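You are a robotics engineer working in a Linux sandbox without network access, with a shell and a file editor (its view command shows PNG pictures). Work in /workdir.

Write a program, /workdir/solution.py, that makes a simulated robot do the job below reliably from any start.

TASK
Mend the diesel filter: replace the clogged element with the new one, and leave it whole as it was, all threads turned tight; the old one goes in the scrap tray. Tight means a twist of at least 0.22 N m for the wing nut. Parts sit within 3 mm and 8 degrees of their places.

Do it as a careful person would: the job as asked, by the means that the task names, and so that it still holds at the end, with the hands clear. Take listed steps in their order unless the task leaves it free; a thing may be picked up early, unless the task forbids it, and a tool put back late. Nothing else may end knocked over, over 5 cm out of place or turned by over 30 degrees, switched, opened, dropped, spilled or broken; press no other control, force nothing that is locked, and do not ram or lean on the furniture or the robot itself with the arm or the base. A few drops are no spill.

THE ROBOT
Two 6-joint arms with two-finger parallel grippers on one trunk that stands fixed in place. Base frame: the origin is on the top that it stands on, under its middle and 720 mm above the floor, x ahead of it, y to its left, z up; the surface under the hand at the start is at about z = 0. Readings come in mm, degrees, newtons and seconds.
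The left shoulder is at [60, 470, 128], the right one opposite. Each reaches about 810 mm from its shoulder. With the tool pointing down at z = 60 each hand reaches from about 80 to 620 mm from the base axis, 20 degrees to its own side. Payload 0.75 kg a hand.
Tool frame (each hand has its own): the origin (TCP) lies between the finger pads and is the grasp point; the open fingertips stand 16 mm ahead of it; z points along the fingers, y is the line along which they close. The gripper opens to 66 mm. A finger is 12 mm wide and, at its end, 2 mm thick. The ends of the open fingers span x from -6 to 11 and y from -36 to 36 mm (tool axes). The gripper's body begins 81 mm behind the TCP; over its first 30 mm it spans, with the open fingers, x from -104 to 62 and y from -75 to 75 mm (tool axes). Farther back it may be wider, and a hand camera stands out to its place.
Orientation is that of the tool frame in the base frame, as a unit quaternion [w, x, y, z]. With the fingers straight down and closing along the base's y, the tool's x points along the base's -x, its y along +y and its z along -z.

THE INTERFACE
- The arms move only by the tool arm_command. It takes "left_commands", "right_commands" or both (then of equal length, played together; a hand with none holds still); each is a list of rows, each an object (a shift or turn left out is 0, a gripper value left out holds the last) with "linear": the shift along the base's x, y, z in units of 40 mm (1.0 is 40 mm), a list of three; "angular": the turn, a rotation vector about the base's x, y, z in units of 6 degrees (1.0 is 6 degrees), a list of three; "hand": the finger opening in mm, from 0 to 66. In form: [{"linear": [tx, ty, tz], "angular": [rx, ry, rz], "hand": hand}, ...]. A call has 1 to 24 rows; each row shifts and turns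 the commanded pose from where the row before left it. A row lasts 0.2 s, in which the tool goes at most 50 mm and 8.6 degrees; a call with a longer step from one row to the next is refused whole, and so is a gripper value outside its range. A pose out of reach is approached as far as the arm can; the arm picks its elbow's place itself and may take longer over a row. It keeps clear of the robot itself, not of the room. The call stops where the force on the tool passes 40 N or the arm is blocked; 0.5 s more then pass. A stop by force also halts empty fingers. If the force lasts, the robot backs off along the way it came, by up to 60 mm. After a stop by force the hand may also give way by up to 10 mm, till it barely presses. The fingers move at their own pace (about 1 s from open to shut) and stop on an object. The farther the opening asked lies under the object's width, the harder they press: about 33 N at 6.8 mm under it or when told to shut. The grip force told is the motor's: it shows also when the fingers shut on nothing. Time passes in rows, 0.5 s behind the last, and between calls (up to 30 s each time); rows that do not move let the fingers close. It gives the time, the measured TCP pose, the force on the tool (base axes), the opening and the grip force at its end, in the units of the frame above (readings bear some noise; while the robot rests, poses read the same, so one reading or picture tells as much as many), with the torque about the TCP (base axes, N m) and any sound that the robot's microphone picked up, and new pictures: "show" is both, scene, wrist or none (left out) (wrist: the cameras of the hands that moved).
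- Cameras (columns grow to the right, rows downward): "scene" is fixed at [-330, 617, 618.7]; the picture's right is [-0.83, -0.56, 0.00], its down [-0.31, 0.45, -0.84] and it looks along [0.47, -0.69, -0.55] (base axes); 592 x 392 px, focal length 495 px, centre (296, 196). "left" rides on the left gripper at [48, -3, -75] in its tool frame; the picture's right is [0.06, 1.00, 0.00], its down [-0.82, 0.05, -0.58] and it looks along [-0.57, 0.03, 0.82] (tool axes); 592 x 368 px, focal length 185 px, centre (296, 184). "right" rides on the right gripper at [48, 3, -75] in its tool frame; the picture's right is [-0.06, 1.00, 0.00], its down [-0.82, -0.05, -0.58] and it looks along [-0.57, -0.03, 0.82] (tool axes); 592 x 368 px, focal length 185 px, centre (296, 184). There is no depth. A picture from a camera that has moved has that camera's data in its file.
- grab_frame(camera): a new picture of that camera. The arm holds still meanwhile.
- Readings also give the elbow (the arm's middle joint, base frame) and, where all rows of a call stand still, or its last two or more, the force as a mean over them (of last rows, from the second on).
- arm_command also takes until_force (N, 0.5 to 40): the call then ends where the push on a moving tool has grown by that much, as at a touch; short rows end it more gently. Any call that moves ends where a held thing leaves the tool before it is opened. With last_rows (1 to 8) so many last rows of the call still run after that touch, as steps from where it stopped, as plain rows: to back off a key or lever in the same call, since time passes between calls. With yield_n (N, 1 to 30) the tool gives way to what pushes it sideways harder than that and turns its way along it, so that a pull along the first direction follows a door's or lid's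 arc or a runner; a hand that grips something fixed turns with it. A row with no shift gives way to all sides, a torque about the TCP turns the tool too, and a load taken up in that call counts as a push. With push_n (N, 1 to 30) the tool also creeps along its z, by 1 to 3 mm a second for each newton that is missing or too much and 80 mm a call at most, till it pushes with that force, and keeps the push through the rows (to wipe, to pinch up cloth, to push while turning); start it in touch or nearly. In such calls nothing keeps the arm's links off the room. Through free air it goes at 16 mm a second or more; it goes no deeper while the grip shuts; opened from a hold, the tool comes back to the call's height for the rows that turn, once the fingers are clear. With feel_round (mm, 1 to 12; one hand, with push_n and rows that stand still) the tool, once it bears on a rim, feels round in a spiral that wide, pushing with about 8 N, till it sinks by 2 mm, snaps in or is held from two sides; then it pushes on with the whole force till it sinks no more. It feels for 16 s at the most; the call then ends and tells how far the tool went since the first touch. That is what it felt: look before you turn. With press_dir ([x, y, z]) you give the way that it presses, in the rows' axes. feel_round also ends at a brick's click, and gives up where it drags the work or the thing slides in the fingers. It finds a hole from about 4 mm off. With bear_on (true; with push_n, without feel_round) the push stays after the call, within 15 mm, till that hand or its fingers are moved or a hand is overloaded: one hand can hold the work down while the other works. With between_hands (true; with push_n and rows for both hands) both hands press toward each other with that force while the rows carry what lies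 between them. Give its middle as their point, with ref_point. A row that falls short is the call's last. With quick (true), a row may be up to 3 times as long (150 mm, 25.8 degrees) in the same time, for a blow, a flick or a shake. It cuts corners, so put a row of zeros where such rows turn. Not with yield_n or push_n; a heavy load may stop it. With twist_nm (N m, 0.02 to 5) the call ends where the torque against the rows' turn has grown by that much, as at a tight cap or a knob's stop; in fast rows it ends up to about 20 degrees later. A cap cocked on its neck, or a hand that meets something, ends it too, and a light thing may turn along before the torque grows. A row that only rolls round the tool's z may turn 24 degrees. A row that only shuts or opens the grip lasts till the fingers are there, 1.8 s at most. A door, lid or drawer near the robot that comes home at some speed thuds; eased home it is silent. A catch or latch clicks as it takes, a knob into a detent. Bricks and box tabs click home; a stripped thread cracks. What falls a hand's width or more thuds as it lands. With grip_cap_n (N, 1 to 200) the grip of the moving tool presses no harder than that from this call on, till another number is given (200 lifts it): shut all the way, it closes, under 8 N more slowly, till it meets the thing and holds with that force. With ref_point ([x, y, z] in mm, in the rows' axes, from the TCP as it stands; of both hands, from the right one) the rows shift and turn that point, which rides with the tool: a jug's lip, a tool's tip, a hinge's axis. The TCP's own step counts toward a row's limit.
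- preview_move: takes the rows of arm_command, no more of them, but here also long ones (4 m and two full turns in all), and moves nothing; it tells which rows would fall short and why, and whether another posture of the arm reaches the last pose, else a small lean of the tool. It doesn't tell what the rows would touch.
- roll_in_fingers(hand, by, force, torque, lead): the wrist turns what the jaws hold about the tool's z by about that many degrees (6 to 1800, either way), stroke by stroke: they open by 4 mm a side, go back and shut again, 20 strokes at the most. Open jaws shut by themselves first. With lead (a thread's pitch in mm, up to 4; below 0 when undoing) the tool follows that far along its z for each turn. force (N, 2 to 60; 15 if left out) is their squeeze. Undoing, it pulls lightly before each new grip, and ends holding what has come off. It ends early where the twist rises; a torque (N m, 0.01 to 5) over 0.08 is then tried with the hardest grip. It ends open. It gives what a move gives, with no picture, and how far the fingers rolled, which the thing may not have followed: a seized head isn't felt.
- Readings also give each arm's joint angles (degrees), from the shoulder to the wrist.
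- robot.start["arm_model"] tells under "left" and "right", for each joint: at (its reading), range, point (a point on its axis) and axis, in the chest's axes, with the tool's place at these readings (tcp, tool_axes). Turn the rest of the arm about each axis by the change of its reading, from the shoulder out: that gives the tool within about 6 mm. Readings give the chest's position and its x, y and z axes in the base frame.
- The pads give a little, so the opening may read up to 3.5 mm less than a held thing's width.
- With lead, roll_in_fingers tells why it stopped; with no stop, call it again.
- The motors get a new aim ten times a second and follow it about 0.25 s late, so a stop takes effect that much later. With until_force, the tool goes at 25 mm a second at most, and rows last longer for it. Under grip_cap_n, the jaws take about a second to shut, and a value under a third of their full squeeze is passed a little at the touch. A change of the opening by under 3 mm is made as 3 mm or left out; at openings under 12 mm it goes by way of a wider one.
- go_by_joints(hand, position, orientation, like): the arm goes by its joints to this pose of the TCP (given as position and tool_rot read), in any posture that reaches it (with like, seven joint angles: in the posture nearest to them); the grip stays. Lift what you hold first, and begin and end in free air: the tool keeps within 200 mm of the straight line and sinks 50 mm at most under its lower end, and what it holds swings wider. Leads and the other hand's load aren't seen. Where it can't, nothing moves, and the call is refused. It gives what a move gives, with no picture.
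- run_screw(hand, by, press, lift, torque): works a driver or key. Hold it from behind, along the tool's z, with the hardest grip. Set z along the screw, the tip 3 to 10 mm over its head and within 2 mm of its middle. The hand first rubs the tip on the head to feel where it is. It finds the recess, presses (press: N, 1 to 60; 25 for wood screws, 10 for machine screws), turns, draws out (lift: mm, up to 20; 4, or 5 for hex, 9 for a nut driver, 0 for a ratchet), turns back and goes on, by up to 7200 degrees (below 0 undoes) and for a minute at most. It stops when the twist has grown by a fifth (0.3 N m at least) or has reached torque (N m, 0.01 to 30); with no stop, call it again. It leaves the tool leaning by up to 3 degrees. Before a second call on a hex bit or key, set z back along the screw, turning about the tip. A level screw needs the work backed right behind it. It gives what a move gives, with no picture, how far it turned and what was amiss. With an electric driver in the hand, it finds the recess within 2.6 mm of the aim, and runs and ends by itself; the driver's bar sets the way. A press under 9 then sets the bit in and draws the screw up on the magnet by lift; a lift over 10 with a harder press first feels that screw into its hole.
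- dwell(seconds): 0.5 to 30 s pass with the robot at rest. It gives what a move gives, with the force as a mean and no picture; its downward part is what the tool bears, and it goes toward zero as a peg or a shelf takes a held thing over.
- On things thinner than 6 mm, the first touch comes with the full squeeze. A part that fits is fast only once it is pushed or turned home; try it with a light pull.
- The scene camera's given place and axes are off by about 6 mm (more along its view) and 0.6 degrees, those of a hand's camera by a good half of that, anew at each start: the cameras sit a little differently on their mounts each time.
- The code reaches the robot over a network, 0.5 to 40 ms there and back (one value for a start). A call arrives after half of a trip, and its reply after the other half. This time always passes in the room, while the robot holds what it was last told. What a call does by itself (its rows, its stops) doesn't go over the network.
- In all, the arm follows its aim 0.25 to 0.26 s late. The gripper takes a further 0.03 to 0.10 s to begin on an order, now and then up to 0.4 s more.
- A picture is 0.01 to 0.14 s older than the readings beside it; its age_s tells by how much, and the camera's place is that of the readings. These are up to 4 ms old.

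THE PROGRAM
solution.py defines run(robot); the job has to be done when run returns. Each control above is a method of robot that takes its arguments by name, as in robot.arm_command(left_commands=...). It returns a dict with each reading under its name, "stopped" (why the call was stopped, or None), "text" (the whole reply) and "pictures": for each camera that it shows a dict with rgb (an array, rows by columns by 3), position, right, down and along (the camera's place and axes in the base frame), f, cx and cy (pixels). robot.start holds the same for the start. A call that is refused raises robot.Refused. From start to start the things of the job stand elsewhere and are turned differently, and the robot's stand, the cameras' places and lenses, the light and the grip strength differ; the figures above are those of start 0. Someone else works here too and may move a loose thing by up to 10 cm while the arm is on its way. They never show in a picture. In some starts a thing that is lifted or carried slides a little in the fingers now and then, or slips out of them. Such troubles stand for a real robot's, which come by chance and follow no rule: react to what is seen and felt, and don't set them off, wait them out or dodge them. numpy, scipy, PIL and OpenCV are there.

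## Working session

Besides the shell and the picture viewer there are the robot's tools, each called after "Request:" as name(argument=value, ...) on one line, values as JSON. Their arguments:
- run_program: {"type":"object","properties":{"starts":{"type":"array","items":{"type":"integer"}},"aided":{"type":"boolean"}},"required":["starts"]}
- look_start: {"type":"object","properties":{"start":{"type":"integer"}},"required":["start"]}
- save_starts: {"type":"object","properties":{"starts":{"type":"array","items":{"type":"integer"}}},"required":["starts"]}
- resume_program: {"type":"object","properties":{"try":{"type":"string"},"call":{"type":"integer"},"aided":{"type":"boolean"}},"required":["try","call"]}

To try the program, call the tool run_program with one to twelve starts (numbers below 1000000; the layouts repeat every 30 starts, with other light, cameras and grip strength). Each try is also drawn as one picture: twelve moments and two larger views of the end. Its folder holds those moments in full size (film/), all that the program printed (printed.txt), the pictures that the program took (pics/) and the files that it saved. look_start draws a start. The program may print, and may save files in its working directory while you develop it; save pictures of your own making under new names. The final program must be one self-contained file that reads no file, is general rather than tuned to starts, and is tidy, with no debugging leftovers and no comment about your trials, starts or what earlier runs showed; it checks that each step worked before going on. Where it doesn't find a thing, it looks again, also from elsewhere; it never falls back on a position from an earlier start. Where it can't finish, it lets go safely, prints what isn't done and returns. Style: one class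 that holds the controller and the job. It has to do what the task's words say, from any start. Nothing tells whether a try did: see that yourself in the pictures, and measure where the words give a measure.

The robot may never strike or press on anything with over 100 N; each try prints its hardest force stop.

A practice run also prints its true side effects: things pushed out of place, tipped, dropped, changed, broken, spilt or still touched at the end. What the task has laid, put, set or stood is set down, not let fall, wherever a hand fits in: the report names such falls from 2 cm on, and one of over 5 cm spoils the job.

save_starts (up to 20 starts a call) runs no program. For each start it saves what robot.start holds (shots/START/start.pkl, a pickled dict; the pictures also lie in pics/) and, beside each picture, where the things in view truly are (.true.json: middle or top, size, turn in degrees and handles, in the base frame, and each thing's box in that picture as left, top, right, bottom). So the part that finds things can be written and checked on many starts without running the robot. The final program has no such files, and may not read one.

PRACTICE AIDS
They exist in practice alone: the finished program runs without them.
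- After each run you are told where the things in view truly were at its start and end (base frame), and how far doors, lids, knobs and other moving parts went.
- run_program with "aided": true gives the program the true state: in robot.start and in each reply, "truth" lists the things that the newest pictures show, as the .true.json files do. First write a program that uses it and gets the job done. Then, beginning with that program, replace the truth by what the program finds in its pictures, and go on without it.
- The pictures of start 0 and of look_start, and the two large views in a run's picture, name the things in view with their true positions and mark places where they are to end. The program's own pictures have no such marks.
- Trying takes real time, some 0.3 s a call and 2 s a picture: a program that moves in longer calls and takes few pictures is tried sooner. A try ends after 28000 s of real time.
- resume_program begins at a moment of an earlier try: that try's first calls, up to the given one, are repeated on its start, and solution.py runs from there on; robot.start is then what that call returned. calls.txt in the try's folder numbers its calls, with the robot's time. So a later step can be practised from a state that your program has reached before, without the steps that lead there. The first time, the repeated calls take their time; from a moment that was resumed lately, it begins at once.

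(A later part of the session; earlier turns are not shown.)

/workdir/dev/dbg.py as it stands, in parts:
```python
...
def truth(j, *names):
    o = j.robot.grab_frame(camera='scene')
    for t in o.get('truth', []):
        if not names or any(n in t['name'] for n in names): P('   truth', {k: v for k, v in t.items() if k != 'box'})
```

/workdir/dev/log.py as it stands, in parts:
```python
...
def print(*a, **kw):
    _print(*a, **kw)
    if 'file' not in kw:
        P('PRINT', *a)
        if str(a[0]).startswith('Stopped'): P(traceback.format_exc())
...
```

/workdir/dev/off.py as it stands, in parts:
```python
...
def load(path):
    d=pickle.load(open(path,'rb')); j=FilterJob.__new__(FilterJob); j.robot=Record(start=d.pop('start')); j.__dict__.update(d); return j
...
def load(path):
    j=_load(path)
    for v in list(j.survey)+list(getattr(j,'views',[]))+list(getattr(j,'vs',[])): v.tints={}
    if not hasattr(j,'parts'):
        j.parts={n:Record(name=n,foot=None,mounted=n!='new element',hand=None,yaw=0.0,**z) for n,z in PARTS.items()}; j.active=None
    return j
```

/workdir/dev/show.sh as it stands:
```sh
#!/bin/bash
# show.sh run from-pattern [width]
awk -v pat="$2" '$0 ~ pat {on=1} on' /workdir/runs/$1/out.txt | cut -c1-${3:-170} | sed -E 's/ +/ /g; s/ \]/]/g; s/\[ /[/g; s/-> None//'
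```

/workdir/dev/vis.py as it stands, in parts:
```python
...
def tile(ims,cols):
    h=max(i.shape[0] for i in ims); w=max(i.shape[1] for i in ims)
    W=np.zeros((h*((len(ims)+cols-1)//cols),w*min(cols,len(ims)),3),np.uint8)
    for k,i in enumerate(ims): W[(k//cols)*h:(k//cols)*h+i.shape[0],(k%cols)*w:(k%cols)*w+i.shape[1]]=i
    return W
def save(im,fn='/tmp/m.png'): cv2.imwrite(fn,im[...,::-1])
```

Request:
run_program(starts=[29,10,46,56], aided=true)

```text
start 29: the program ran to its end; ended at 576 s after 451 calls; force stops 0; side effects: none; picture: runs/038_start29/film.png
truly, at the start (base frame, mm): filter head middle [135.0, 33.0, 72.0], turned 99.0 degrees; new element middle [123.0, -259.0, 39.0], turned -158.0 degrees; filter cover middle [135.0, 33.0, 87.0], turned 99.0 degrees; wing nut middle [135.0, 33.0, 147.0], turned 99.0 degrees; scrap tray middle [136.0, 253.0, 18.0], turned 61.0 degrees
truly, at the end (base frame, mm): filter head middle [135.0, 35.0, 72.0], turned 99.0 degrees; new element middle [215.0, -355.0, 30.0], turned -133.0 degrees; filter spring middle [215.0, -83.0, 10.0], turned 85.0 degrees; filter cover middle [-20.0, 243.0, 47.0], turned 84.0 degrees; copper washer middle [39.0, 145.0, 2.0], turned 176.0 degrees; wing nut middle [218.0, 156.0, 11.0], turned -171.0 degrees; clogged element middle [137.0, 253.0, 34.0], turned 123.0 degrees; scrap top [136.0, 253.0, 4.0], turned 61.0 degrees; scrap tray middle [136.0, 253.0, 18.0], turned 61.0 degrees; filter board middle [105.0, -200.0, 11.0], turned 92.0 degrees
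Stopped: the filter does not show. Not done: put on the new element; put on the spring; put on the cover; put on the washer; screw the wing nut tight.
While withdrawing: the new element does not stand where it should.

start 10: the program ran to its end; ended at 907 s after 811 calls; force stops 0; side effects: none; picture: runs/038_start10/film.png
truly, at the start (base frame, mm): filter head middle [231.0, -34.0, 72.0], turned -106.0 degrees; new element middle [76.0, 189.0, 39.0], turned 159.0 degrees; filter cover middle [231.0, -34.0, 87.0], turned -106.0 degrees; copper washer middle [231.0, -34.0, 135.0], turned -106.0 degrees; wing nut middle [231.0, -34.0, 147.0], turned -106.0 degrees; scrap top [53.0, -192.0, 4.0], turned -81.0 degrees; leaflet middle [471.0, -47.0, 133.0], turned -94.0 degrees; filter board middle [112.0, 179.0, 11.0], turned -91.0 degrees; scrap tray middle [53.0, -192.0, 18.0], turned -81.0 degrees
truly, at the end (base frame, mm): filter head middle [231.0, -34.0, 72.0], turned -106.0 degrees; new element middle [230.0, -34.0, 70.0], turned 175.0 degrees; filter spring middle [230.0, -32.0, 110.0], turned -108.0 degrees; filter cover middle [230.0, -33.0, 87.0], turned -106.0 degrees; copper washer middle [231.0, -34.0, 135.0], turned -87.0 degrees; wing nut middle [231.0, -34.0, 147.0], turned 25.0 degrees; clogged element middle [54.0, -191.0, 34.0], turned -101.0 degrees; scrap top [53.0, -192.0, 4.0], turned -81.0 degrees; filter board middle [111.0, 180.0, 11.0], turned -92.0 degrees; scrap tray middle [53.0, -192.0, 18.0], turned -81.0 degrees; thick short bolt middle [502.0, 419.0, 11.0], turned 67.0 degrees; thin short bolt middle [528.0, 455.0, 9.0], turned 105.0 degrees; leaflet middle [471.0, -47.0, 133.0], turned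 -94.0 degrees
The filter is mended and the old element is in the scrap tray.

start 46: the program ran to its end; ended at 905 s after 781 calls; force stops 0; side effects: none; picture: runs/038_start46/film.png
truly, at the start (base frame, mm): filter head middle [129.0, 14.0, 72.0], turned -101.0 degrees; new element middle [92.0, 222.0, 39.0], turned -74.0 degrees; filter cover middle [129.0, 14.0, 87.0], turned -101.0 degrees; copper washer middle [129.0, 14.0, 135.0], turned -101.0 degrees; wing nut middle [129.0, 14.0, 147.0], turned -101.0 degrees; scrap top [45.0, -200.0, 4.0], turned -83.0 degrees; leaflet middle [374.0, -16.0, 133.0], turned -96.0 degrees; scrap tray middle [45.0, -200.0, 18.0], turned -83.0 degrees; filter board middle [28.0, 265.0, 11.0], turned -72.0 degrees
truly, at the end (base frame, mm): filter head middle [127.0, 20.0, 72.0], turned -102.0 degrees; filter cover middle [128.0, 20.0, 87.0], turned -107.0 degrees; copper washer middle [127.0, 21.0, 135.0], turned -106.0 degrees; wing nut middle [127.0, 20.0, 147.0], turned 0.0 degrees; clogged element middle [44.0, -199.0, 34.0], turned -118.0 degrees; scrap top [45.0, -200.0, 4.0], turned -83.0 degrees; filter board middle [28.0, 265.0, 11.0], turned -72.0 degrees; scrap tray middle [45.0, -200.0, 18.0], turned -83.0 degrees; thick short bolt middle [452.0, 469.0, 11.0], turned 67.0 degrees; thin short bolt middle [478.0, 505.0, 9.0], turned 105.0 degrees; big nut middle [469.0, 521.0, 9.0], turned -70.0 degrees; leaflet middle [374.0, -16.0, 133.0], turned -96.0 degrees; ball stud middle [544.0, 512.0, 16.0], turned to -0.0 degrees (shut 0.0, open 22.0)
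truly, parts that move: ball stud turns from 0 (shut) to 22 (open) degrees: -0 at the start, -0 to -0 on the way, -0 at the end
Trying again: the cover is not on its seat.
The filter is mended and the old element is in the scrap tray.

start 56: the program ran to its end; ended at 711 s after 611 calls; force stops 0; side effects: none; picture: runs/038_start56/film.png
truly, at the start (base frame, mm): filter head middle [239.0, -35.0, 72.0], turned -81.0 degrees; new element middle [177.0, 244.0, 39.0], turned 76.0 degrees; filter cover middle [239.0, -35.0, 87.0], turned -81.0 degrees; wing nut middle [239.0, -35.0, 147.0], turned -81.0 degrees; scrap top [51.0, -249.0, 4.0], turned -109.0 degrees; thick short bolt middle [502.0, 419.0, 11.0], turned 67.0 degrees; big nut middle [519.0, 471.0, 9.0], turned -70.0 degrees; thin short bolt middle [528.0, 455.0, 9.0], turned 105.0 degrees; ball stud middle [594.0, 462.0, 16.0], turned to -0.0 degrees (shut 0.0, open 22.0); bolt nut middle [611.0, 520.0, 12.0], turned -94.0 degrees; ball joint middle [630.0, 447.0, 14.0], turned 122.0 degrees; long bright bolt middle [638.0, 494.0, 13.0], turned 86.0 degrees; leaflet middle [458.0, -79.0, 133.0], turned -93.0 degrees; longer dark bolt middle [649.0, 517.0, 13.0], turned -94.0 degrees; longest bolt middle [665.0, 538.0, 12.0], turned 85.0 degrees; bolt nut middle [653.0, 574.0, 12.0], turned -97.0 degrees
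truly, at the end (base frame, mm): filter head middle [239.0, -35.0, 72.0], turned -81.0 degrees; new element middle [239.0, -35.0, 70.0], turned 71.0 degrees; filter spring middle [238.0, -35.0, 110.0], turned -77.0 degrees; filter cover middle [238.0, -34.0, 87.0], turned -81.0 degrees; copper washer middle [273.0, -231.0, 11.0], turned 100.0 degrees; wing nut middle [286.0, -201.0, 11.0], turned 138.0 degrees; clogged element middle [50.0, -250.0, 34.0], turned -54.0 degrees; scrap top [51.0, -249.0, 4.0], turned -109.0 degrees; filter board middle [117.0, 230.0, 11.0], turned -90.0 degrees; scrap tray middle [51.0, -249.0, 18.0], turned -109.0 degrees; leaflet middle [458.0, -79.0, 133.0], turned -93.0 degrees; thick short bolt middle [502.0, 419.0, 11.0], turned 67.0 degrees; thin short bolt middle [528.0, 455.0, 9.0], turned 105.0 degrees
truly, parts that move: ball stud turns from 0 (shut) to 22 (open) degrees: -0 at the start, -0 to -0 on the way, -0 at the end
Trying again: the washer has left the fingers.
Stopped: the washer does not show. Not done: put on the washer; screw the wing nut tight.
```

```bash
cd /workdir; dev/show.sh 038_start29 "> mount .new" 200 | head -70
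```

```text
> mount (new element) [call 358, 441 s]
 > fetch (right, new element, 2.00) [call 358, 441 s]
 view 44 call 365 tcp [121.64 -261.12 124.14] | head [135, 35, 72] y99 t0; new [123, -259, 39] y-158 t0; spring [215, -83, 10] y85 t0; cover [-20, 243, 47] y84 t0; washer [39, 145, 2] y176 t0; nu
 spot_part (new element, [121. -261. 9.], 8) -> ([121. -261. 9.], 0.84) 
 fit_part (new element, [121. -261. 9.]) -> [120.81 -261.68 9.] 
 > grasp (right, new element, R) [call 365, 451 s]
 poise (right, [120.81 -261.68 91.], R)  | n6 at [121.26 -261.46 91.44] F [0.7, -0.1, 2.6] w 61.9 g 0 miss [0.45 0.22 0.44]
 sink (right, 60.00) -> False | n3 at [120.59 -261.62 59.3] F [1.6, 1.1, 1.7] w 61.9 g 0
 shut_on (right, new element)  | n1 at [120.37 -262.03 58.6] F [1.0, 1.7, 5.2] w 42.8 g 32
 > find_tip (right, R) [call 376, 468 s]
 HELD new element thought 159.0 true 139.0 tilt 26
 view 45 call 380 tcp [131.7 33.23 208.59] | head [135, 35, 72] y99 t0; new [135, 26, 179] y-148 t26; spring [215, -83, 10] y85 t0; cover [-20, 243, 47] y84 t0; washer [39, 145, 2] y176 t0; nut [
 fit_stud ([130.25 32.96]) -> ([129.45 33.47], 0.45) 
 > look_round (right, [130.25 32.96]) [call 380, 473 s]
 HELD new element thought 154.7 true 134.0 tilt 29
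 view 46 call 384 tcp [131.62 15.43 204.25] | head [135, 35, 72] y99 t0; new [125, 22, 176] y103 t29; spring [215, -83, 10] y85 t0; cover [-20, 243, 47] y84 t0; washer [39, 145, 2] y176 t0; nut 
 HELD new element thought 153.9 true 133.0 tilt 29
 view 47 call 389 tcp [139.16 13.49 203.46] | head [135, 35, 72] y99 t0; new [142, 5, 175] y-149 t29; spring [215, -83, 10] y85 t0; cover [-20, 243, 47] y84 t0; washer [39, 145, 2] y176 t0; nut 
 HELD new element thought 155.4 true 135.0 tilt 29
 view 48 call 394 tcp [139.64 -41.91 204.97] | head [135, 35, 72] y99 t0; new [154, -37, 176] y-39 t29; spring [215, -83, 10] y85 t0; cover [-20, 243, 47] y84 t0; washer [39, 145, 2] y176 t0; nut
 fit_stud ([130.25 32.96]) -> ([129.63 32.37], 0.53) 
 fit_stud ([128.26 34.79]) -> ([129.62 32.37], 0.53) 
 fit_stud ([130.58 29.16]) -> ([129.63 32.36], 0.53) 
 fit_stud ([133.09 36.67]) -> ([129.67 32.4], 0.53) 
 fit_stud ([124.93 32.02]) -> ([129.61 32.34], 0.53) 
 fit_stud ([135.34 29.72]) -> ([133.18 32.51], 0.36) 
 fit_stud ([128.53 39.35]) -> ([128.41 34.8], 0.34) 
 fit_stud ([126.96 26.62]) -> ([127.28 28.6], 0.30) 
 fit_stud ([137.42 35.58]) -> ([132.95 32.86], 0.35) 
 fit_stud ([122.76 36.05]) -> ([124.06 36.82], 0.25) 
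 fit_stud ([133.87 25.23]) -> ([133.8 27.7], 0.21) 
 fit_stud ([132.92 41.51]) -> ([135.57 42.04], 0.23) 
 fit_stud ([122.16 28.27]) -> ([122.72 29.08], 0.33) 
 fit_stud ([139.76 30.88]) -> ([137.38 29.87], 0.28) 
 fit_stud ([124.43 41.22]) -> ([124.61 38.74], 0.23) 
 fit_stud ([128.91 22.59]) -> ([129.77 23.39], 0.14) 
 fit_stud ([138.5 39.93]) -> ([137.67 41.62], 0.21) 
 fit_stud ([119.12 33.41]) -> ([117.89 31.58], 0.17) 
 fit_stud ([138.37 24.89]) -> ([137.24 28.05], 0.24) 
 fit_stud ([129.7 44.72]) -> ([131.28 44.65], 0.22) 
 fit_stud ([122.52 23.68]) -> ([122.1 24.29], 0.24) 
 fit_stud ([142.51 34.62]) -> ([142.18 32.67], 0.21) 
 spot_filter ([130.25 32.96], 120) -> ([129.63 32.37], 0.68) 
 HELD new element thought 156.3 true 136.0 tilt 27
 view 49 call 399 tcp [130.2 31.39 205.91] | head [135, 35, 72] y99 t0; new [133, 24, 177] y-147 t27; spring [215, -83, 10] y85 t0; cover [-20, 243, 47] y84 t0; washer [39, 145, 2] y176 t0; nut [
 fit_stud ([129.63 32.37]) -> ([128.29 31.21], 0.30) 
 > look_round (right, [129.63 32.37]) [call 399, 500 s]
 HELD new element thought 156.3 true 136.0 tilt 28
 view 50 call 403 tcp [141.58 12.69 205.9] | head [135, 35, 72] y99 t0; new [135, 20, 178] y103 t28; spring [215, -83, 10] y85 t0; cover [-20, 243, 47] y84 t0; washer [39, 145, 2] y176 t0; nut 
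 HELD new element thought 152.2 true 133.0 tilt 27
 view 51 call 407 tcp [139.12 12.76 201.73] | head [135, 35, 72] y99 t0; new [141, 3, 174] y-142 t27; spring [215, -83, 10] y85 t0; cover [-20, 243, 47] y84 t0; washer [39, 145, 2] y176 t0; nut 
 HELD new element thought 156.2 true 137.0 tilt 27
 view 52 call 412 tcp [139.26 -43.23 205.75] | head [135, 35, 72] y99 t0; new [155, -38, 178] y-32 t27; spring [215, -83, 10] y85 t0; cover [-20, 243, 47] y84 t0; washer [39, 145, 2] y176 t0; nut
 fit_stud ([129.63 32.37]) -> ([130.01 32.7], 0.57) 
 fit_stud ([127.64 34.19]) -> ([130.02 32.71], 0.58) 
 fit_stud ([129.96 28.57]) -> ([130.01 32.69], 0.57) 
 fit_stud ([132.48 36.08]) -> ([130.03 32.72], 0.57) 
 fit_stud ([124.31 31.43]) -> ([129.74 32.45], 0.38) 
 fit_stud ([134.73 29.13]) -> ([137.03 29.55], 0.32) 
 fit_stud ([127.91 38.76]) -> ([128.81 36.07], 0.26) 
 fit_stud ([126.34 26.03]) -> ([127.47 28.84], 0.35) 
 fit_stud ([136.8 34.99]) -> ([135.75 34.97], 0.28) 
 fit_stud ([122.14 35.46]) -> ([121.71 34.31], 0.18) 
 fit_stud ([133.25 24.64]) -> ([132.35 25.99], 0.30) 
 fit_stud ([132.31 40.92]) -> ([133.48 39.46], 0.14) 
 fit_stud ([121.54 27.68]) -> ([121.77 29.15], 0.21) 
 fit_stud ([139.14 30.28]) -> ([137.3 32.84], 0.30) 
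 fit_stud ([123.82 40.63]) -> ([121.19 43.27], 0.25) 
 fit_stud ([128.29 22.]) -> ([126.35 23.21], 0.31) 
 fit_stud ([137.88 39.33]) -> ([138.72 40.49], 0.20) 
```

```bash
cd /workdir && dev/show.sh 038_start56 "> mount .washer" 260 | head -40; echo; dev/show.sh 038_start46 "> mount .cover" 160 | head -50
```

```text
> mount (washer) [call 538, 609 s]
 > fetch (right, washer, 0) [call 538, 609 s]
 view 53 call 543 tcp [188.49 -227.34 58.3] | head [239, -35, 72] y-81 t0; new [239, -35, 70] y71 t0; spring [238, -35, 110] y-77 t0; cover [238, -34, 87] y-81 t0; washer [192, -226, 2] y-139 t0; nut [286, -201, 11] y138 t0; clo [50, -250, 34] y-54 t0
 spot_part (washer, [189.04 -227.42 -0.], 8) -> ([188.34 -227.42 -0.], 0.90) 
 fit_part (washer, [188.34 -227.42 -0.]) -> [188.89 -227.38 -0.] 
 > grasp (right, washer, R) [call 543, 616 s]
 poise (right, [188.89 -227.38 25.], R)  | n6 at [189.07 -227.81 25.16] F [0.9, 0.0, 2.3] w 40.0 g 0 miss [0.18 -0.43 0.17]
 sink (right, 21.00) -> False | n2 at [189.27 -227.4 20.62] F [0.7, 0.5, 3.1] w 40.0 g 0
 sink (right, 10.00) -> True | n5 at [189.14 -228.28 16.81] F [-0.4, -0.1, 8.4] w 40.0 g 0
 shut_on (right, washer)  | n1 at [190.4 -227.72 17.83] F [-1.0, -3.2, -0.4] w 21.2 g 26
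 > find_tip (right, R) [call 559, 635 s]
 !! call 561 ['heard: thud']
PRINT Trying again: the washer has left the fingers.
> recover (washer) [call 562, 640 s]
 > inspect (right, washer) [call 563, 641 s]
 view 54 call 567 tcp [237.38 -37.34 193.19] | head [239, -35, 72] y-81 t0; new [239, -35, 70] y71 t0; spring [238, -35, 110] y-77 t0; cover [238, -34, 87] y-81 t0; washer [273, -231, 11] y100 t90; nut [286, -201, 11] y138 t0; clo [50, -250, 34] y-54 t0
 fit_stud ([237.55 -37.08]) -> ([237.54 -37.08], 0.90) 
 spot_part (washer, [237.54 -37.08 134.], 4) -> ([236.84 -37.08 134.], 0.29) 
 inspect -> False 
 > search (right, washer) [call 567, 643 s]
 > look_round (right, [238.36 -37.78]) [call 567, 643 s]
 view 55 call 571 tcp [245.12 -44.9 188.85] | head [239, -35, 72] y-81 t0; new [239, -35, 70] y71 t0; spring [238, -35, 110] y-77 t0; cover [238, -34, 87] y-81 t0; washer [273, -231, 11] y100 t90; nut [286, -201, 11] y138 t0; clo [50, -250, 34] y-54 t0
 view 56 call 576 tcp [242.35 -28.29 189.2] | head [239, -35, 72] y-81 t0; new [239, -35, 70] y71 t0; spring [238, -35, 110] y-77 t0; cover [238, -34, 87] y-81 t0; washer [273, -231, 11] y100 t90; nut [286, -201, 11] y138 t0; clo [50, -250, 34] y-54 t0
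 view 57 call 580 tcp [227.93 -37.21 188.17] | head [239, -35, 72] y-81 t0; new [239, -35, 70] y71 t0; spring [238, -35, 110] y-77 t0; cover [238, -34, 87] y-81 t0; washer [273, -231, 11] y100 t90; nut [286, -201, 11] y138 t0; clo [50, -250, 34] y-54 t0
 spot_part (washer, [238.36 -37.78 0.], 130) -> ([216.66 -136.48 0.], 0.22) 
 spot_part (washer, [238.36 -37.78 9.], 130) -> ([217.36 -132.28 9.], 0.20) 
 > look_round (right, [308.36 -107.78]) [call 580, 659 s]
 view 58 call 586 tcp [313.77 -115.93 189.] | head [239, -35, 72] y-81 t0; new [239, -35, 70] y71 t0; spring [238, -35, 110] y-77 t0; cover [238, -34, 87] y-81 t0; washer [273, -231, 11] y100 t90; nut [286, -201, 11] y138 t0; clo [50, -250, 34] y-54 t
 view 59 call 590 tcp [315.19 -100.06 190.43] | head [239, -35, 72] y-81 t0; new [239, -35, 70] y71 t0; spring [238, -35, 110] y-77 t0; cover [238, -34, 87] y-81 t0; washer [273, -231, 11] y100 t90; nut [286, -201, 11] y138 t0; clo [50, -250, 34] y-54 t
 view 60 call 594 tcp [299.5 -105.47 189.43] | head [239, -35, 72] y-81 t0; new [239, -35, 70] y71 t0; spring [238, -35, 110] y-77 t0; cover [238, -34, 87] y-81 t0; washer [273, -231, 11] y100 t90; nut [286, -201, 11] y138 t0; clo [50, -250, 34] y-54 t
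 spot_part (washer, [238.36 -37.78 0.], 200) -> ([431.56 -16.08 0.], 0.28) 
 spot_part (washer, [238.36 -37.78 9.], 200) -> ([427.36 -18.88 9.], 0.27) 
 > look_round (right, [168.36 -107.78]) [call 594, 680 s]
 view 61 call 599 tcp [176.67 -113.4 189.12] | head [239, -35, 72] y-81 t0; new [239, -35, 70] y71 t0; spring [238, -35, 110] y-77 t0; cover [238, -34, 87] y-81 t0; washer [273, -231, 11] y100 t90; nut [286, -201, 11] y138 t0; clo [50, -250, 34] y-54 t
 view 62 call 603 tcp [170.93 -98.56 189.62] | head [239, -35, 72] y-81 t0; new [239, -35, 70] y71 t0; spring [238, -35, 110] y-77 t0; cover [238, -34, 87] y-81 t0; washer [273, -231, 11] y100 t90; nut [286, -201, 11] y138 t0; clo [50, -250, 34] y-54 t0
 view 63 call 607 tcp [159.79 -107.81 189.91] | head [239, -35, 72] y-81 t0; new [239, -35, 70] y71 t0; spring [238, -35, 110] y-77 t0; cover [238, -34, 87] y-81 t0; washer [273, -231, 11] y100 t90; nut [286, -201, 11] y138 t0; clo [50, -250, 34] y-54 t
 spot_part (washer, [238.36 -37.78 0.], 250) -> ([431.56 -16.08 0.], 0.28) 
 spot_part (washer, [238.36 -37.78 9.], 250) -> ([427.36 -18.88 9.], 0.27) 
PRINT Stopped: the washer does not show. Not done: put on the washer; screw the wing nut tight.
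Traceback (most recent call last):

> mount (cover) [call 447, 550 s]
 > fetch (right, cover, 0.00) [call 447, 550 s]
 view 50 call 454 tcp [210.61 -147.56 149.76] | head [129, 17, 72] y-101 t0; new [129, 17, 70] y-118 t0; spring [128, 18, 110] y-160 t0; cover [216, -147, 
 spot_part (cover, [210.31 -147.71 0.], 8) -> ([210.31 -149.11 0.], 0.53) 
 fit_part (cover, [210.31 -149.11 0.]) -> [212.77 -147.39 0.] 
 > grasp (right, cover, R) [call 454, 560 s]
 poise (right, [212.77 -147.39 116.], R)  | n6 at [212.9 -146.86 116.09] F [0.6, 0.7, 3.5] w 66.0 g 0 miss [0.12 0.53 0.09]
 sink (right, 70.00) -> False | n4 at [212.87 -146.66 70.05] F [0.2, 0.3, 2.2] w 66.0 g 0
 shut_on (right, cover)  | n1 at [212.75 -146.54 69.76] F [1.0, 0.3, 5.6] w 57.2 g 33
 > find_tip (right, R) [call 466, 579 s]
 HELD cover thought 153.8 true 154.0 tilt 0
 view 51 call 471 tcp [124.04 14.56 223.57] | head [129, 17, 72] y-101 t0; new [129, 17, 70] y-118 t0; spring [128, 18, 110] y-160 t0; cover [130, 14, 202] 
 fit_stud ([125.92 15.37]) -> ([123.9 19.82], 0.82) 
 fit_held (view, cover) -> ([-2.12 0.68 70.33], [0. 0. -1.], 0.91) 
 poise (right, [124.3 17.76 217.33], R)  | n4 at [124.33 17. 216.38] F [1.2, 11.6, 0.6] w 56.4 g 30 miss [0.03 -0.76 -0.95]
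 sink (right, 146.35, 20) -> False | n5 at [124.54 16.46 144.71] F [0.4, 1.7, 1.5] w 56.4 g 31
 poise (right, [124.3 17.76 137.33], R)  | n4 at [124.51 17.59 138.49] F [0.5, 5.9, 0.1] w 56.4 g 31 miss [0.21 -0.17 1.15]
 sink (right, 126.34, 1.00) -> True | n6 at [123.97 18.91 132.03] F [-0.8, -0.2, 8.5] w 56.4 g 31
 HELD cover thought 66.9 true 68.0 tilt 0
 view 52 call 493 tcp [124.31 18.68 137.27] | head [129, 17, 72] y-101 t0; new [130, 18, 70] y-118 t0; spring [128, 19, 110] y-160 t0; cover [130, 21, 115] 
 fit_held (view, cover) -> ([-3.8 1.04 70.48], [-0. 0. -1.], 0.93) 
 poise (right, [123.74 16.4 137.47], R)  | n6 at [123.35 16.27 136.49] F [1.3, 9.1, -1.3] w 56.4 g 30 miss [-0.39 -0.12 -0.98]
 sink (right, 126.49, 1.00) -> False | n9 at [123.95 15.54 126.79] F [-0.6, -0.2, 0.5] w 56.4 g 30
 > slide_home (right, R) [call 508, 616 s]
 sink (right, 120.51, 12) -> False | n2 at [123.59 15.58 120.7] F [-0.6, 0.4, 1.5] w 56.4 g 31
 sink (right, 102.50, 1.00) -> True | n6 at [123.51 15.81 116.01] F [-0.9, -0.4, 9.1] w 56.4 g 31
 poise (right, [124.06 15.57 119.02], R)  | n2 at [124.19 15.94 120.61] F [-1.2, -0.1, -3.0] w 56.4 g 32 miss [0.13 0.37 1.6]
 sink (right, 120.50, 12) -> False | n0 at [124.19 15.94 120.61] F [-1.2, -0.1, -3.0] w 56.4 g 32
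 sink (right, 102.50, 1.00) -> True | n9 at [123.46 15.28 108.9] F [-0.4, 2.0, 8.7] w 56.4 g 31
 let_go (right)  | n2 at [122.76 13.12 108.24] F [0.2, 3.3, -1.9] w 66.0 g 0
 > inspect (right, cover) [call 530, 634 s]
 view 53 call 535 tcp [122.9 19.35 189.2] | head [129, 17, 72] y-101 t0; new [130, 18, 70] y-118 t0; spring [128, 19, 110] y-160 t0; cover [129, 17, 87] y
 fit_stud ([123.9 19.82]) -> ([123.16 18.83], 0.85) 
 spot_part (cover, [123.16 18.83 40.], 4) -> ([125.96 16.03 40.], 0.41) 
 inspect -> False 
PRINT Trying again: the cover is not on its seat.
> recover (cover) [call 535, 638 s]
 > inspect (right, cover) [call 536, 639 s]
 view 54 call 540 tcp [122.5 18.95 189.12] | head [129, 17, 72] y-101 t0; new [130, 18, 70] y-118 t0; spring [128, 19, 110] y-160 t0; cover [129, 17, 87] y
 fit_stud ([123.16 18.83]) -> ([123.15 18.65], 0.88) 
 spot_part (cover, [123.15 18.65 40.], 4) -> ([125.95 15.85 40.], 0.46) 
 fit_part (cover, [125.95 15.85 40.]) -> [123.16 18.57 40.26] 
 inspect -> True 
> mount (cover) [call 540, 641 s]
> mount (washer) [call 540, 641 s]
 > fetch (left, washer, 0) [call 540, 641 s]
 view 55 call 547 tcp [211.45 263.49 59.07] | head [129, 17, 72] y-101 t0; new [130, 18, 70] y-118 t0; cover [129, 17, 87] y-105 t0; washer [211, 267, 2] y-
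 spot_part (washer, [211.6 263.89 -0.], 8) -> ([211.6 264.59 -0.], 0.84) 
 fit_part (washer, [211.6 264.59 -0.]) -> [211.42 263.89 -0.] 
 > grasp (left, washer, R) [call 547, 653 s]
```

```bash
cd /workdir && cat > /tmp/a.py <<'EOF'
exec(open('/workdir/dev/off.py').read())
def tr(j,a,b,h):
    for t in j.trace[a-1:b]:
        if h+'_position' in t: print(t['n'],t['tool'][:4],t['rows'],t['time_s'],t[h+'_position'],t[h+'_force'],t[h+'_gripper_width'],t[h+'_gripper_force'],t['stopped'])
j=load('runs/038_start29/state.pkl'); tr(j,373,381,'right'); ims=[j.views[44].rgb,j.views[45].rgb]
print(j.views[45].truth['new element'], j.views[45].tcp, j.views[45].tool_rot)
j=load('runs/038_start56/state.pkl'); tr(j,553,563,'right'); ims+=[j.views[53].rgb,j.views[60].rgb]
j=load('runs/038_start46/state.pkl'); ims+=[j.views[50].rgb,j.views[53].rgb]
save(tile(ims,2))
EOF
python3 /tmp/a.py; grep -h HELD runs/038_start*/out.txt | sed 's/  */ /g' | tr '\n' ';'
```

```text
373 arm_ 5 461.2 [115.9, -259.6, 63.2] [0.7, 0.1, 2.9] 61.9 0.0 None
374 arm_ 1 461.9 [115.5, -260.3, 61.1] [1.6, 1.1, 1.7] 61.9 0.1 None
375 arm_ 1 463.5 [115.3, -260.7, 60.4] [1.0, 1.7, 5.2] 42.8 32.5 None
376 arm_ 21 468.3 [112.0, -261.7, 207.1] [1.1, 1.0, -3.3] 43.5 32.5 None
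377 go_b 0 469.0 [112.0, -261.7, 207.3] [0.1, 0.8, -3.1] 43.5 32.8 None
378 arm_ 12 472.1 [132.9, 31.3, 212.8] [-1.0, -11.5, 0.2] 43.2 32.9 None
379 arm_ 1 472.8 [132.9, 31.5, 212.9] [-1.0, -7.8, 1.6] 43.2 33.0 None
381 go_b 0 473.6 [133.0, 32.2, 212.5] [1.5, 4.8, 10.6] 43.2 32.9 None
{'name': 'new element', 'centre': [135.0, 26.0, 179.0], 'size': [46.0, 44.0, 60.0], 'yaw': -148.0, 'tilt': 26, 'foot_top_z': [139.0, 220.0]} [131.7   33.23 208.59] [[-0.14 -0.99  0.  ]
 [-0.99  0.14  0.03]
 [-0.03  0.   -1.  ]]
553 arm_ 1 625.3 [188.2, -219.5, 19.5] [1.4, 0.7, 2.2] 40.0 0.0 None
554 arm_ 1 626.0 [188.1, -219.8, 17.9] [-0.2, 0.4, 2.7] 40.0 0.0 None
555 arm_ 1 626.7 [188.1, -220.2, 17.2] [0.3, 1.0, 2.1] 40.0 0.2 None
556 arm_ 1 627.5 [188.0, -220.5, 16.7] [-0.4, -0.1, 8.4] 40.0 0.0 None
557 arm_ 1 628.2 [188.5, -219.6, 17.5] [-1.8, -3.7, -0.1] 40.0 0.0 None
558 arm_ 1 629.3 [189.2, -219.9, 17.7] [-1.0, -3.2, -0.4] 21.2 26.4 None
559 arm_ 24 634.6 [188.8, -218.7, 188.7] [0.3, 0.8, -3.2] 21.2 26.6 None
560 go_b 0 635.3 [188.8, -218.7, 189.0] [0.6, 1.5, -1.7] 21.2 26.6 None
561 arm_ 8 638.0 [233.9, -28.2, 190.5] [-1.1, -0.9, -0.7] 0.0 20.7 stopped in row 8 (right hand): the held thing left the tool; the commanded pose is now the measured one
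562 dwel 0 639.5 [233.9, -28.2, 190.6] [-1.0, -0.9, 0.0] 0.0 21.1 None
563 arm_ 1 640.6 [233.9, -28.2, 190.5] [1.0, 1.3, 0.5] 40.0 0.0 None
 HELD wing nut thought 171.9 true 171.0 tilt 0; HELD washer thought 177.7 true 176.0 tilt 0; HELD cover thought 154.5 true 153.0 tilt 0; HELD spring thought 171.0 true 171.0 tilt 0; HELD old element thought 157.1 true 158.0 tilt 0; HELD old element thought 156.7 true 158.0 tilt 0; HELD new element thought 151.3 true 151.0 tilt 0; HELD new element thought 142.7 true 143.0 tilt 0; HELD spring thought 171.4 true 172.0 tilt 0; HELD cover thought 157.1 true 158.0 tilt 1; HELD washer thought 171.1 true 173.0 tilt 0; HELD wing nut thought 166.3 true 167.0 tilt 1; HELD wing nut thought 166.6 true 166.0 tilt 1; HELD washer thought 174.9 true 174.0 tilt 0; HELD cover thought 154.3 true 153.0 tilt 0; HELD spring thought 168.9 true 169.0 tilt 0; HELD old element thought 156.0 true 155.0 tilt 0; HELD old element thought 156.0 true 155.0 tilt 0; HELD new element thought 159.0 true 139.0 tilt 26; HELD new element thought 154.7 true 134.0 tilt 29; HELD new element thought 153.9 true 133.0 tilt 29; HELD new element thought 155.4 true 135.0 tilt 29; HELD new element thought 156.3 true 136.0 tilt 27; HELD new element thought 156.3 true 136.0 tilt 28; HELD new element thought 152.2 true 133.0 tilt 27; HELD new element thought 156.2 true 137.0 tilt 27; HELD new element thought 155.6 true 137.0 tilt 25; HELD new element thought 154.5 true 135.0 tilt 28; HELD new element thought 157.3 true 138.0 tilt 27; HELD new element thought 155.4 true 136.0 tilt 27; HELD new element thought 156.3 true 137.0 tilt 25; HELD wing nut thought 167.5 true 166.0 tilt 0; HELD washer thought 178.7 true 177.0 tilt 0; HELD cover thought 155.3 true 155.0 tilt 0; HELD spring thought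 171.2 true 169.0 tilt 0; HELD old element thought 155.8 true 156.0 tilt 0; HELD old element thought 154.2 true 154.0 tilt 0; HELD new element thought 155.2 true 155.0 tilt 0; HELD spring thought 169.2 true 172.0 tilt 0; HELD cover thought 153.8 true 154.0 tilt 0; HELD cover thought 66.9 true 68.0 tilt 0; HELD washer thought 171.7 true 173.0 tilt 1; HELD wing nut thought 167.8 true 169.0 tilt 0; HELD wing nut thought 168.7 true 168.0 tilt 0; HELD washer thought 175.1 true 174.0 tilt 0; HELD cover thought 152.5 true 152.0 tilt 0; HELD spring thought 169.0 true 168.0 tilt 0; HELD old element thought 155.1 true 154.0 tilt 0; HELD old element thought 156.1 true 156.0 tilt 0; HELD new element thought 153.9 true 154.0 tilt 0; HELD spring thought 168.6 true 169.0 tilt 0; HELD cover thought 155.3 true 155.0 tilt 0;
```

View /tmp/m.png

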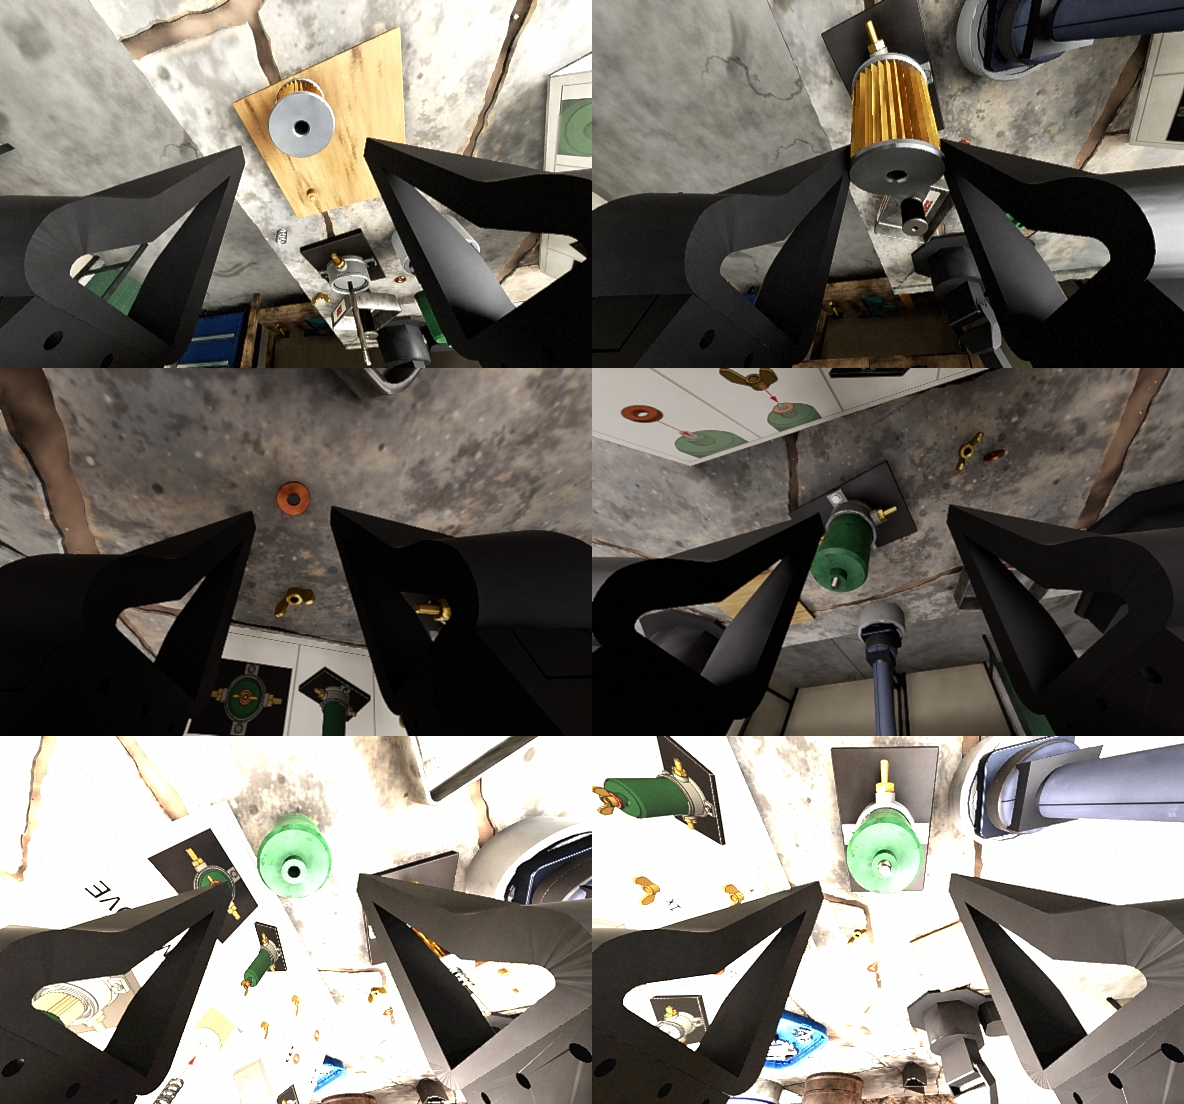

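```bash
cd /workdir; wc -l src/*.py; cat src/00_head.py src/05_init.py src/10_kin.py
```

```text
   80 src/00_head.py
    8 src/05_init.py
   86 src/10_kin.py
  174 src/20_motion.py
  149 src/30_calib.py
  161 src/40_fit.py
  119 src/50_find.py
  123 src/55_plan.py
  521 src/60_job.py
 1421 total
"""Mend the diesel filter: strip it, scrap the clogged element, fit the new one and close it again.

Lengths are in mm and angles in degrees. Poses are true ones in the base frame: the readings are
corrected by joint offsets and camera mounts that are measured from pictures of the table top.
"""
from types import SimpleNamespace as Record

import cv2
import numpy as np
from scipy.spatial.transform import Rotation

DOWN = np.diag([-1.0, 1.0, -1.0])
UP = np.array([0.0, 0.0, 1.0])
SIDE = {'left': 1.0, 'right': -1.0}

STUD_TOP = 143.0
PITCH = 1.25
TIGHT = 0.22                # N m that the task asks of the wing nut
TIGHTEN_TO = 0.32           # N m that the nut is given, so that it surely has that much
TRAVEL = 190.0              # height at which an empty hand clears the whole filter
WRIST_REACH = 574.0
MAST_LEAN = 0.22            # the robot's mast goes back by so much for each mm of height

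# seat: height of the part's foot on the filter; gate: the same where its hole meets the stud's tip;
# grip: height of the TCP over its foot; width: what the shut jaws read on it;
# shows: the least likeness at which a picture is taken to show it.
PARTS = {
    'wing nut': dict(seat=137, gate=143, height=21, radius=23, grip=22.5, width=43.0, opening=58, shows=0.5),
    'washer': dict(seat=134, gate=143, height=3, radius=12, grip=16.0, width=22.2, opening=40, shows=0.5),
    'cover': dict(seat=40, gate=62, height=94, radius=29, grip=70.0, width=56.6, opening=66, shows=0.45),
    'spring': dict(seat=100, gate=143, height=19, radius=8, grip=21.0, width=15.8, opening=34, shows=0.35),
    'old element': dict(seat=40, gate=143, height=60, radius=23, grip=51.0, width=42.5, opening=62, shows=0.42),
    'new element': dict(seat=40, gate=143, height=60, radius=23, grip=51.0, width=42.0, opening=62, shows=0.42),
}
FAINT = 0.1                 # an edge with less contrast than this does not count
TINTS = {'light': (1 / 3, 1 / 3, 1 / 3), 'green': (-2.1, 3.5, -1.4), 'copper': (3.5, -3.5, 0), 'wood': (1.05, 2.45, -3.5)}
SPIRAL = [0.9 * np.sqrt(k) * np.array([np.cos(2.4 * k), np.sin(2.4 * k)]) for k in range(22)]


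def turn(axis, degrees):
    return Rotation.from_euler(axis, degrees, degrees=True).as_matrix()


def pointing_down(yaw, lean=0.0):
    """Tool axes for a yaw, with the wrist leant toward the camera's side about the closing line."""
    return turn('z', yaw) @ turn('y', -lean) @ DOWN


def from_vector(degrees):
    return Rotation.from_rotvec(np.radians(degrees)).as_matrix()


def to_vector(matrix):
    return np.degrees(Rotation.from_matrix(matrix).as_rotvec())


def nearest_rotation(matrix):
    u, _, v = np.linalg.svd(np.asarray(matrix, float))
    return u @ v


def wrap(degrees, period=360.0):
    return (degrees + period / 2) % period - period / 2


def skew(v):
    out = np.zeros(v.shape[:-1] + (3, 3))
    out[..., 2, 1], out[..., 0, 2], out[..., 1, 0] = v[..., 0], v[..., 1], v[..., 2]
    return out - np.swapaxes(out, -1, -2)


class Trouble(Exception):
    """A step could not be done."""


class Mishap(Trouble):
    """A step went wrong in a way that another try may mend."""


class FilterJob:
    def __init__(self, robot):
        self.robot, self.now = robot, robot.start
        self.arms = {hand: self.arm_model(hand) for hand in SIDE}
        self.parts = {name: Record(name=name, foot=None, mounted=name != 'new element', yaw=0.0, **sizes)
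                      for name, sizes in PARTS.items()}
        self.survey, self.matches, self.white = [], [], {}
        self.stud = self.tray = self.ground = self.active = None

    # ------------------------------------------------------------------ kinematics

    def arm_model(self, hand):
        """Joint axes of an arm, with its still unknown joint offsets and camera mount error."""
        model = self.robot.start['arm_model'][hand]
        chest = np.array(self.robot.start['chest position'], float)
        used = [j for j, axis in enumerate(model['axis']) if np.any(axis)]
        axes = np.array(model['axis'], float)[used]
        return Record(used=used, axes=axes / np.linalg.norm(axes, axis=1, keepdims=True),
                      points=np.array(model['point'], float)[used] + chest,
                      at=np.array(model['at'], float)[used], limits=np.array(model['range'], float)[used],
                      tcp=np.array(model['tcp'], float) + chest,
                      rot=nearest_rotation(np.array(model['tool_axes']).T),
                      errors=np.zeros(12), aim=None, goal=None, planned=None, load=None)

    def forward(self, hand, joints):
        """Tool position, tool axes and Jacobian (mm and degrees per degree) at these joint angles."""
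        arm = self.arms[hand]
        rot, shift, points, axes = np.eye(3), np.zeros(3), [], []
        steps = from_vector(arm.axes * (joints - arm.at)[:, None])
        for axis, point, step in zip(arm.axes, arm.points, steps):
            points.append(rot @ point + shift)
            axes.append(rot @ axis)
            shift = shift + rot @ (point - step @ point)
            rot = rot @ step
        tcp, axes = rot @ arm.tcp + shift, np.array(axes)
        return tcp, rot @ arm.rot, np.vstack([np.radians(np.cross(axes, tcp - np.array(points))).T, axes.T])

    def inverse(self, hand, position, rot, joints):
        """Joint angles near the given ones that reach a pose, or None."""
        joints = np.array(joints, float)
        for _ in range(60):
            tcp, axes, jacobian = self.forward(hand, joints)
            miss = np.r_[position - tcp, to_vector(rot @ axes.T)]
            if np.abs(miss).max() < 1e-3:
                return joints
            step = np.linalg.solve(jacobian.T @ jacobian + 1e-4 * np.eye(6), jacobian.T @ miss)
            joints += step / max(1.0, np.abs(step).max() / 12)
            joints[2] = max(joints[2], self.arms[hand].limits[2, 0])
        return None

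    def read_pose(self, hand, reply):
        w, x, y, z = reply[hand + '_tool_rot']
        return np.array(reply[hand + '_position'], float), Rotation.from_quat([x, y, z, w]).as_matrix()

    def read_joints(self, hand, reply):
        return np.array(reply[hand + '_joint angles'], float)[self.arms[hand].used]

    def to_true(self, hand, joints, position, rot):
        """Where a frame that rides on the tool truly is, given where it is read."""
        read, read_rot, _ = self.forward(hand, joints)
        true, true_rot, _ = self.forward(hand, joints + self.arms[hand].errors[:6])
        change = true_rot @ read_rot.T
        return true + change @ (position - read), change @ rot

    def pose(self, hand):
        """True pose of the tool at the last reading."""
        return self.to_true(hand, self.read_joints(hand, self.now), *self.read_pose(hand, self.now))

    def heading(self, hand, position):
        """Direction from the shoulder to a place; at this yaw the wrist is in the middle of its roll."""
        x, y = position[:2] - self.arms[hand].points[1, :2]
        return np.degrees(np.arctan2(y, x))

    def yaw_and_swing(self, hand, position, rot):
        """Tool axes as a yaw within the wrist's roll and a swing away from the vertical."""
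        _, _, z, w = Rotation.from_matrix(rot @ DOWN).as_quat()
        heading = self.heading(hand, position)
        yaw = heading + wrap(2 * np.degrees(np.arctan2(z, w)) - heading)
        return yaw, to_vector(turn('z', -yaw) @ rot @ DOWN)

    def yaw(self, hand):
        return self.yaw_and_swing(hand, *self.pose(hand))[0]

    def stretch(self, hand, position, rot):
        """Distance from the shoulder to the wrist with the tool at a pose."""
        return np.linalg.norm(position - 200 * rot[:, 2] - self.arms[hand].points[1])

    def lean_for(self, hand, position):
        """The least lean toward the shoulder with which the tool reaches a place at ease."""
        heading = self.heading(hand, position)
        for lean in range(0, 30, 2):
            if self.stretch(hand, position, pointing_down(heading, lean)) <= WRIST_REACH:
                return float(lean)
        return 30.0
```

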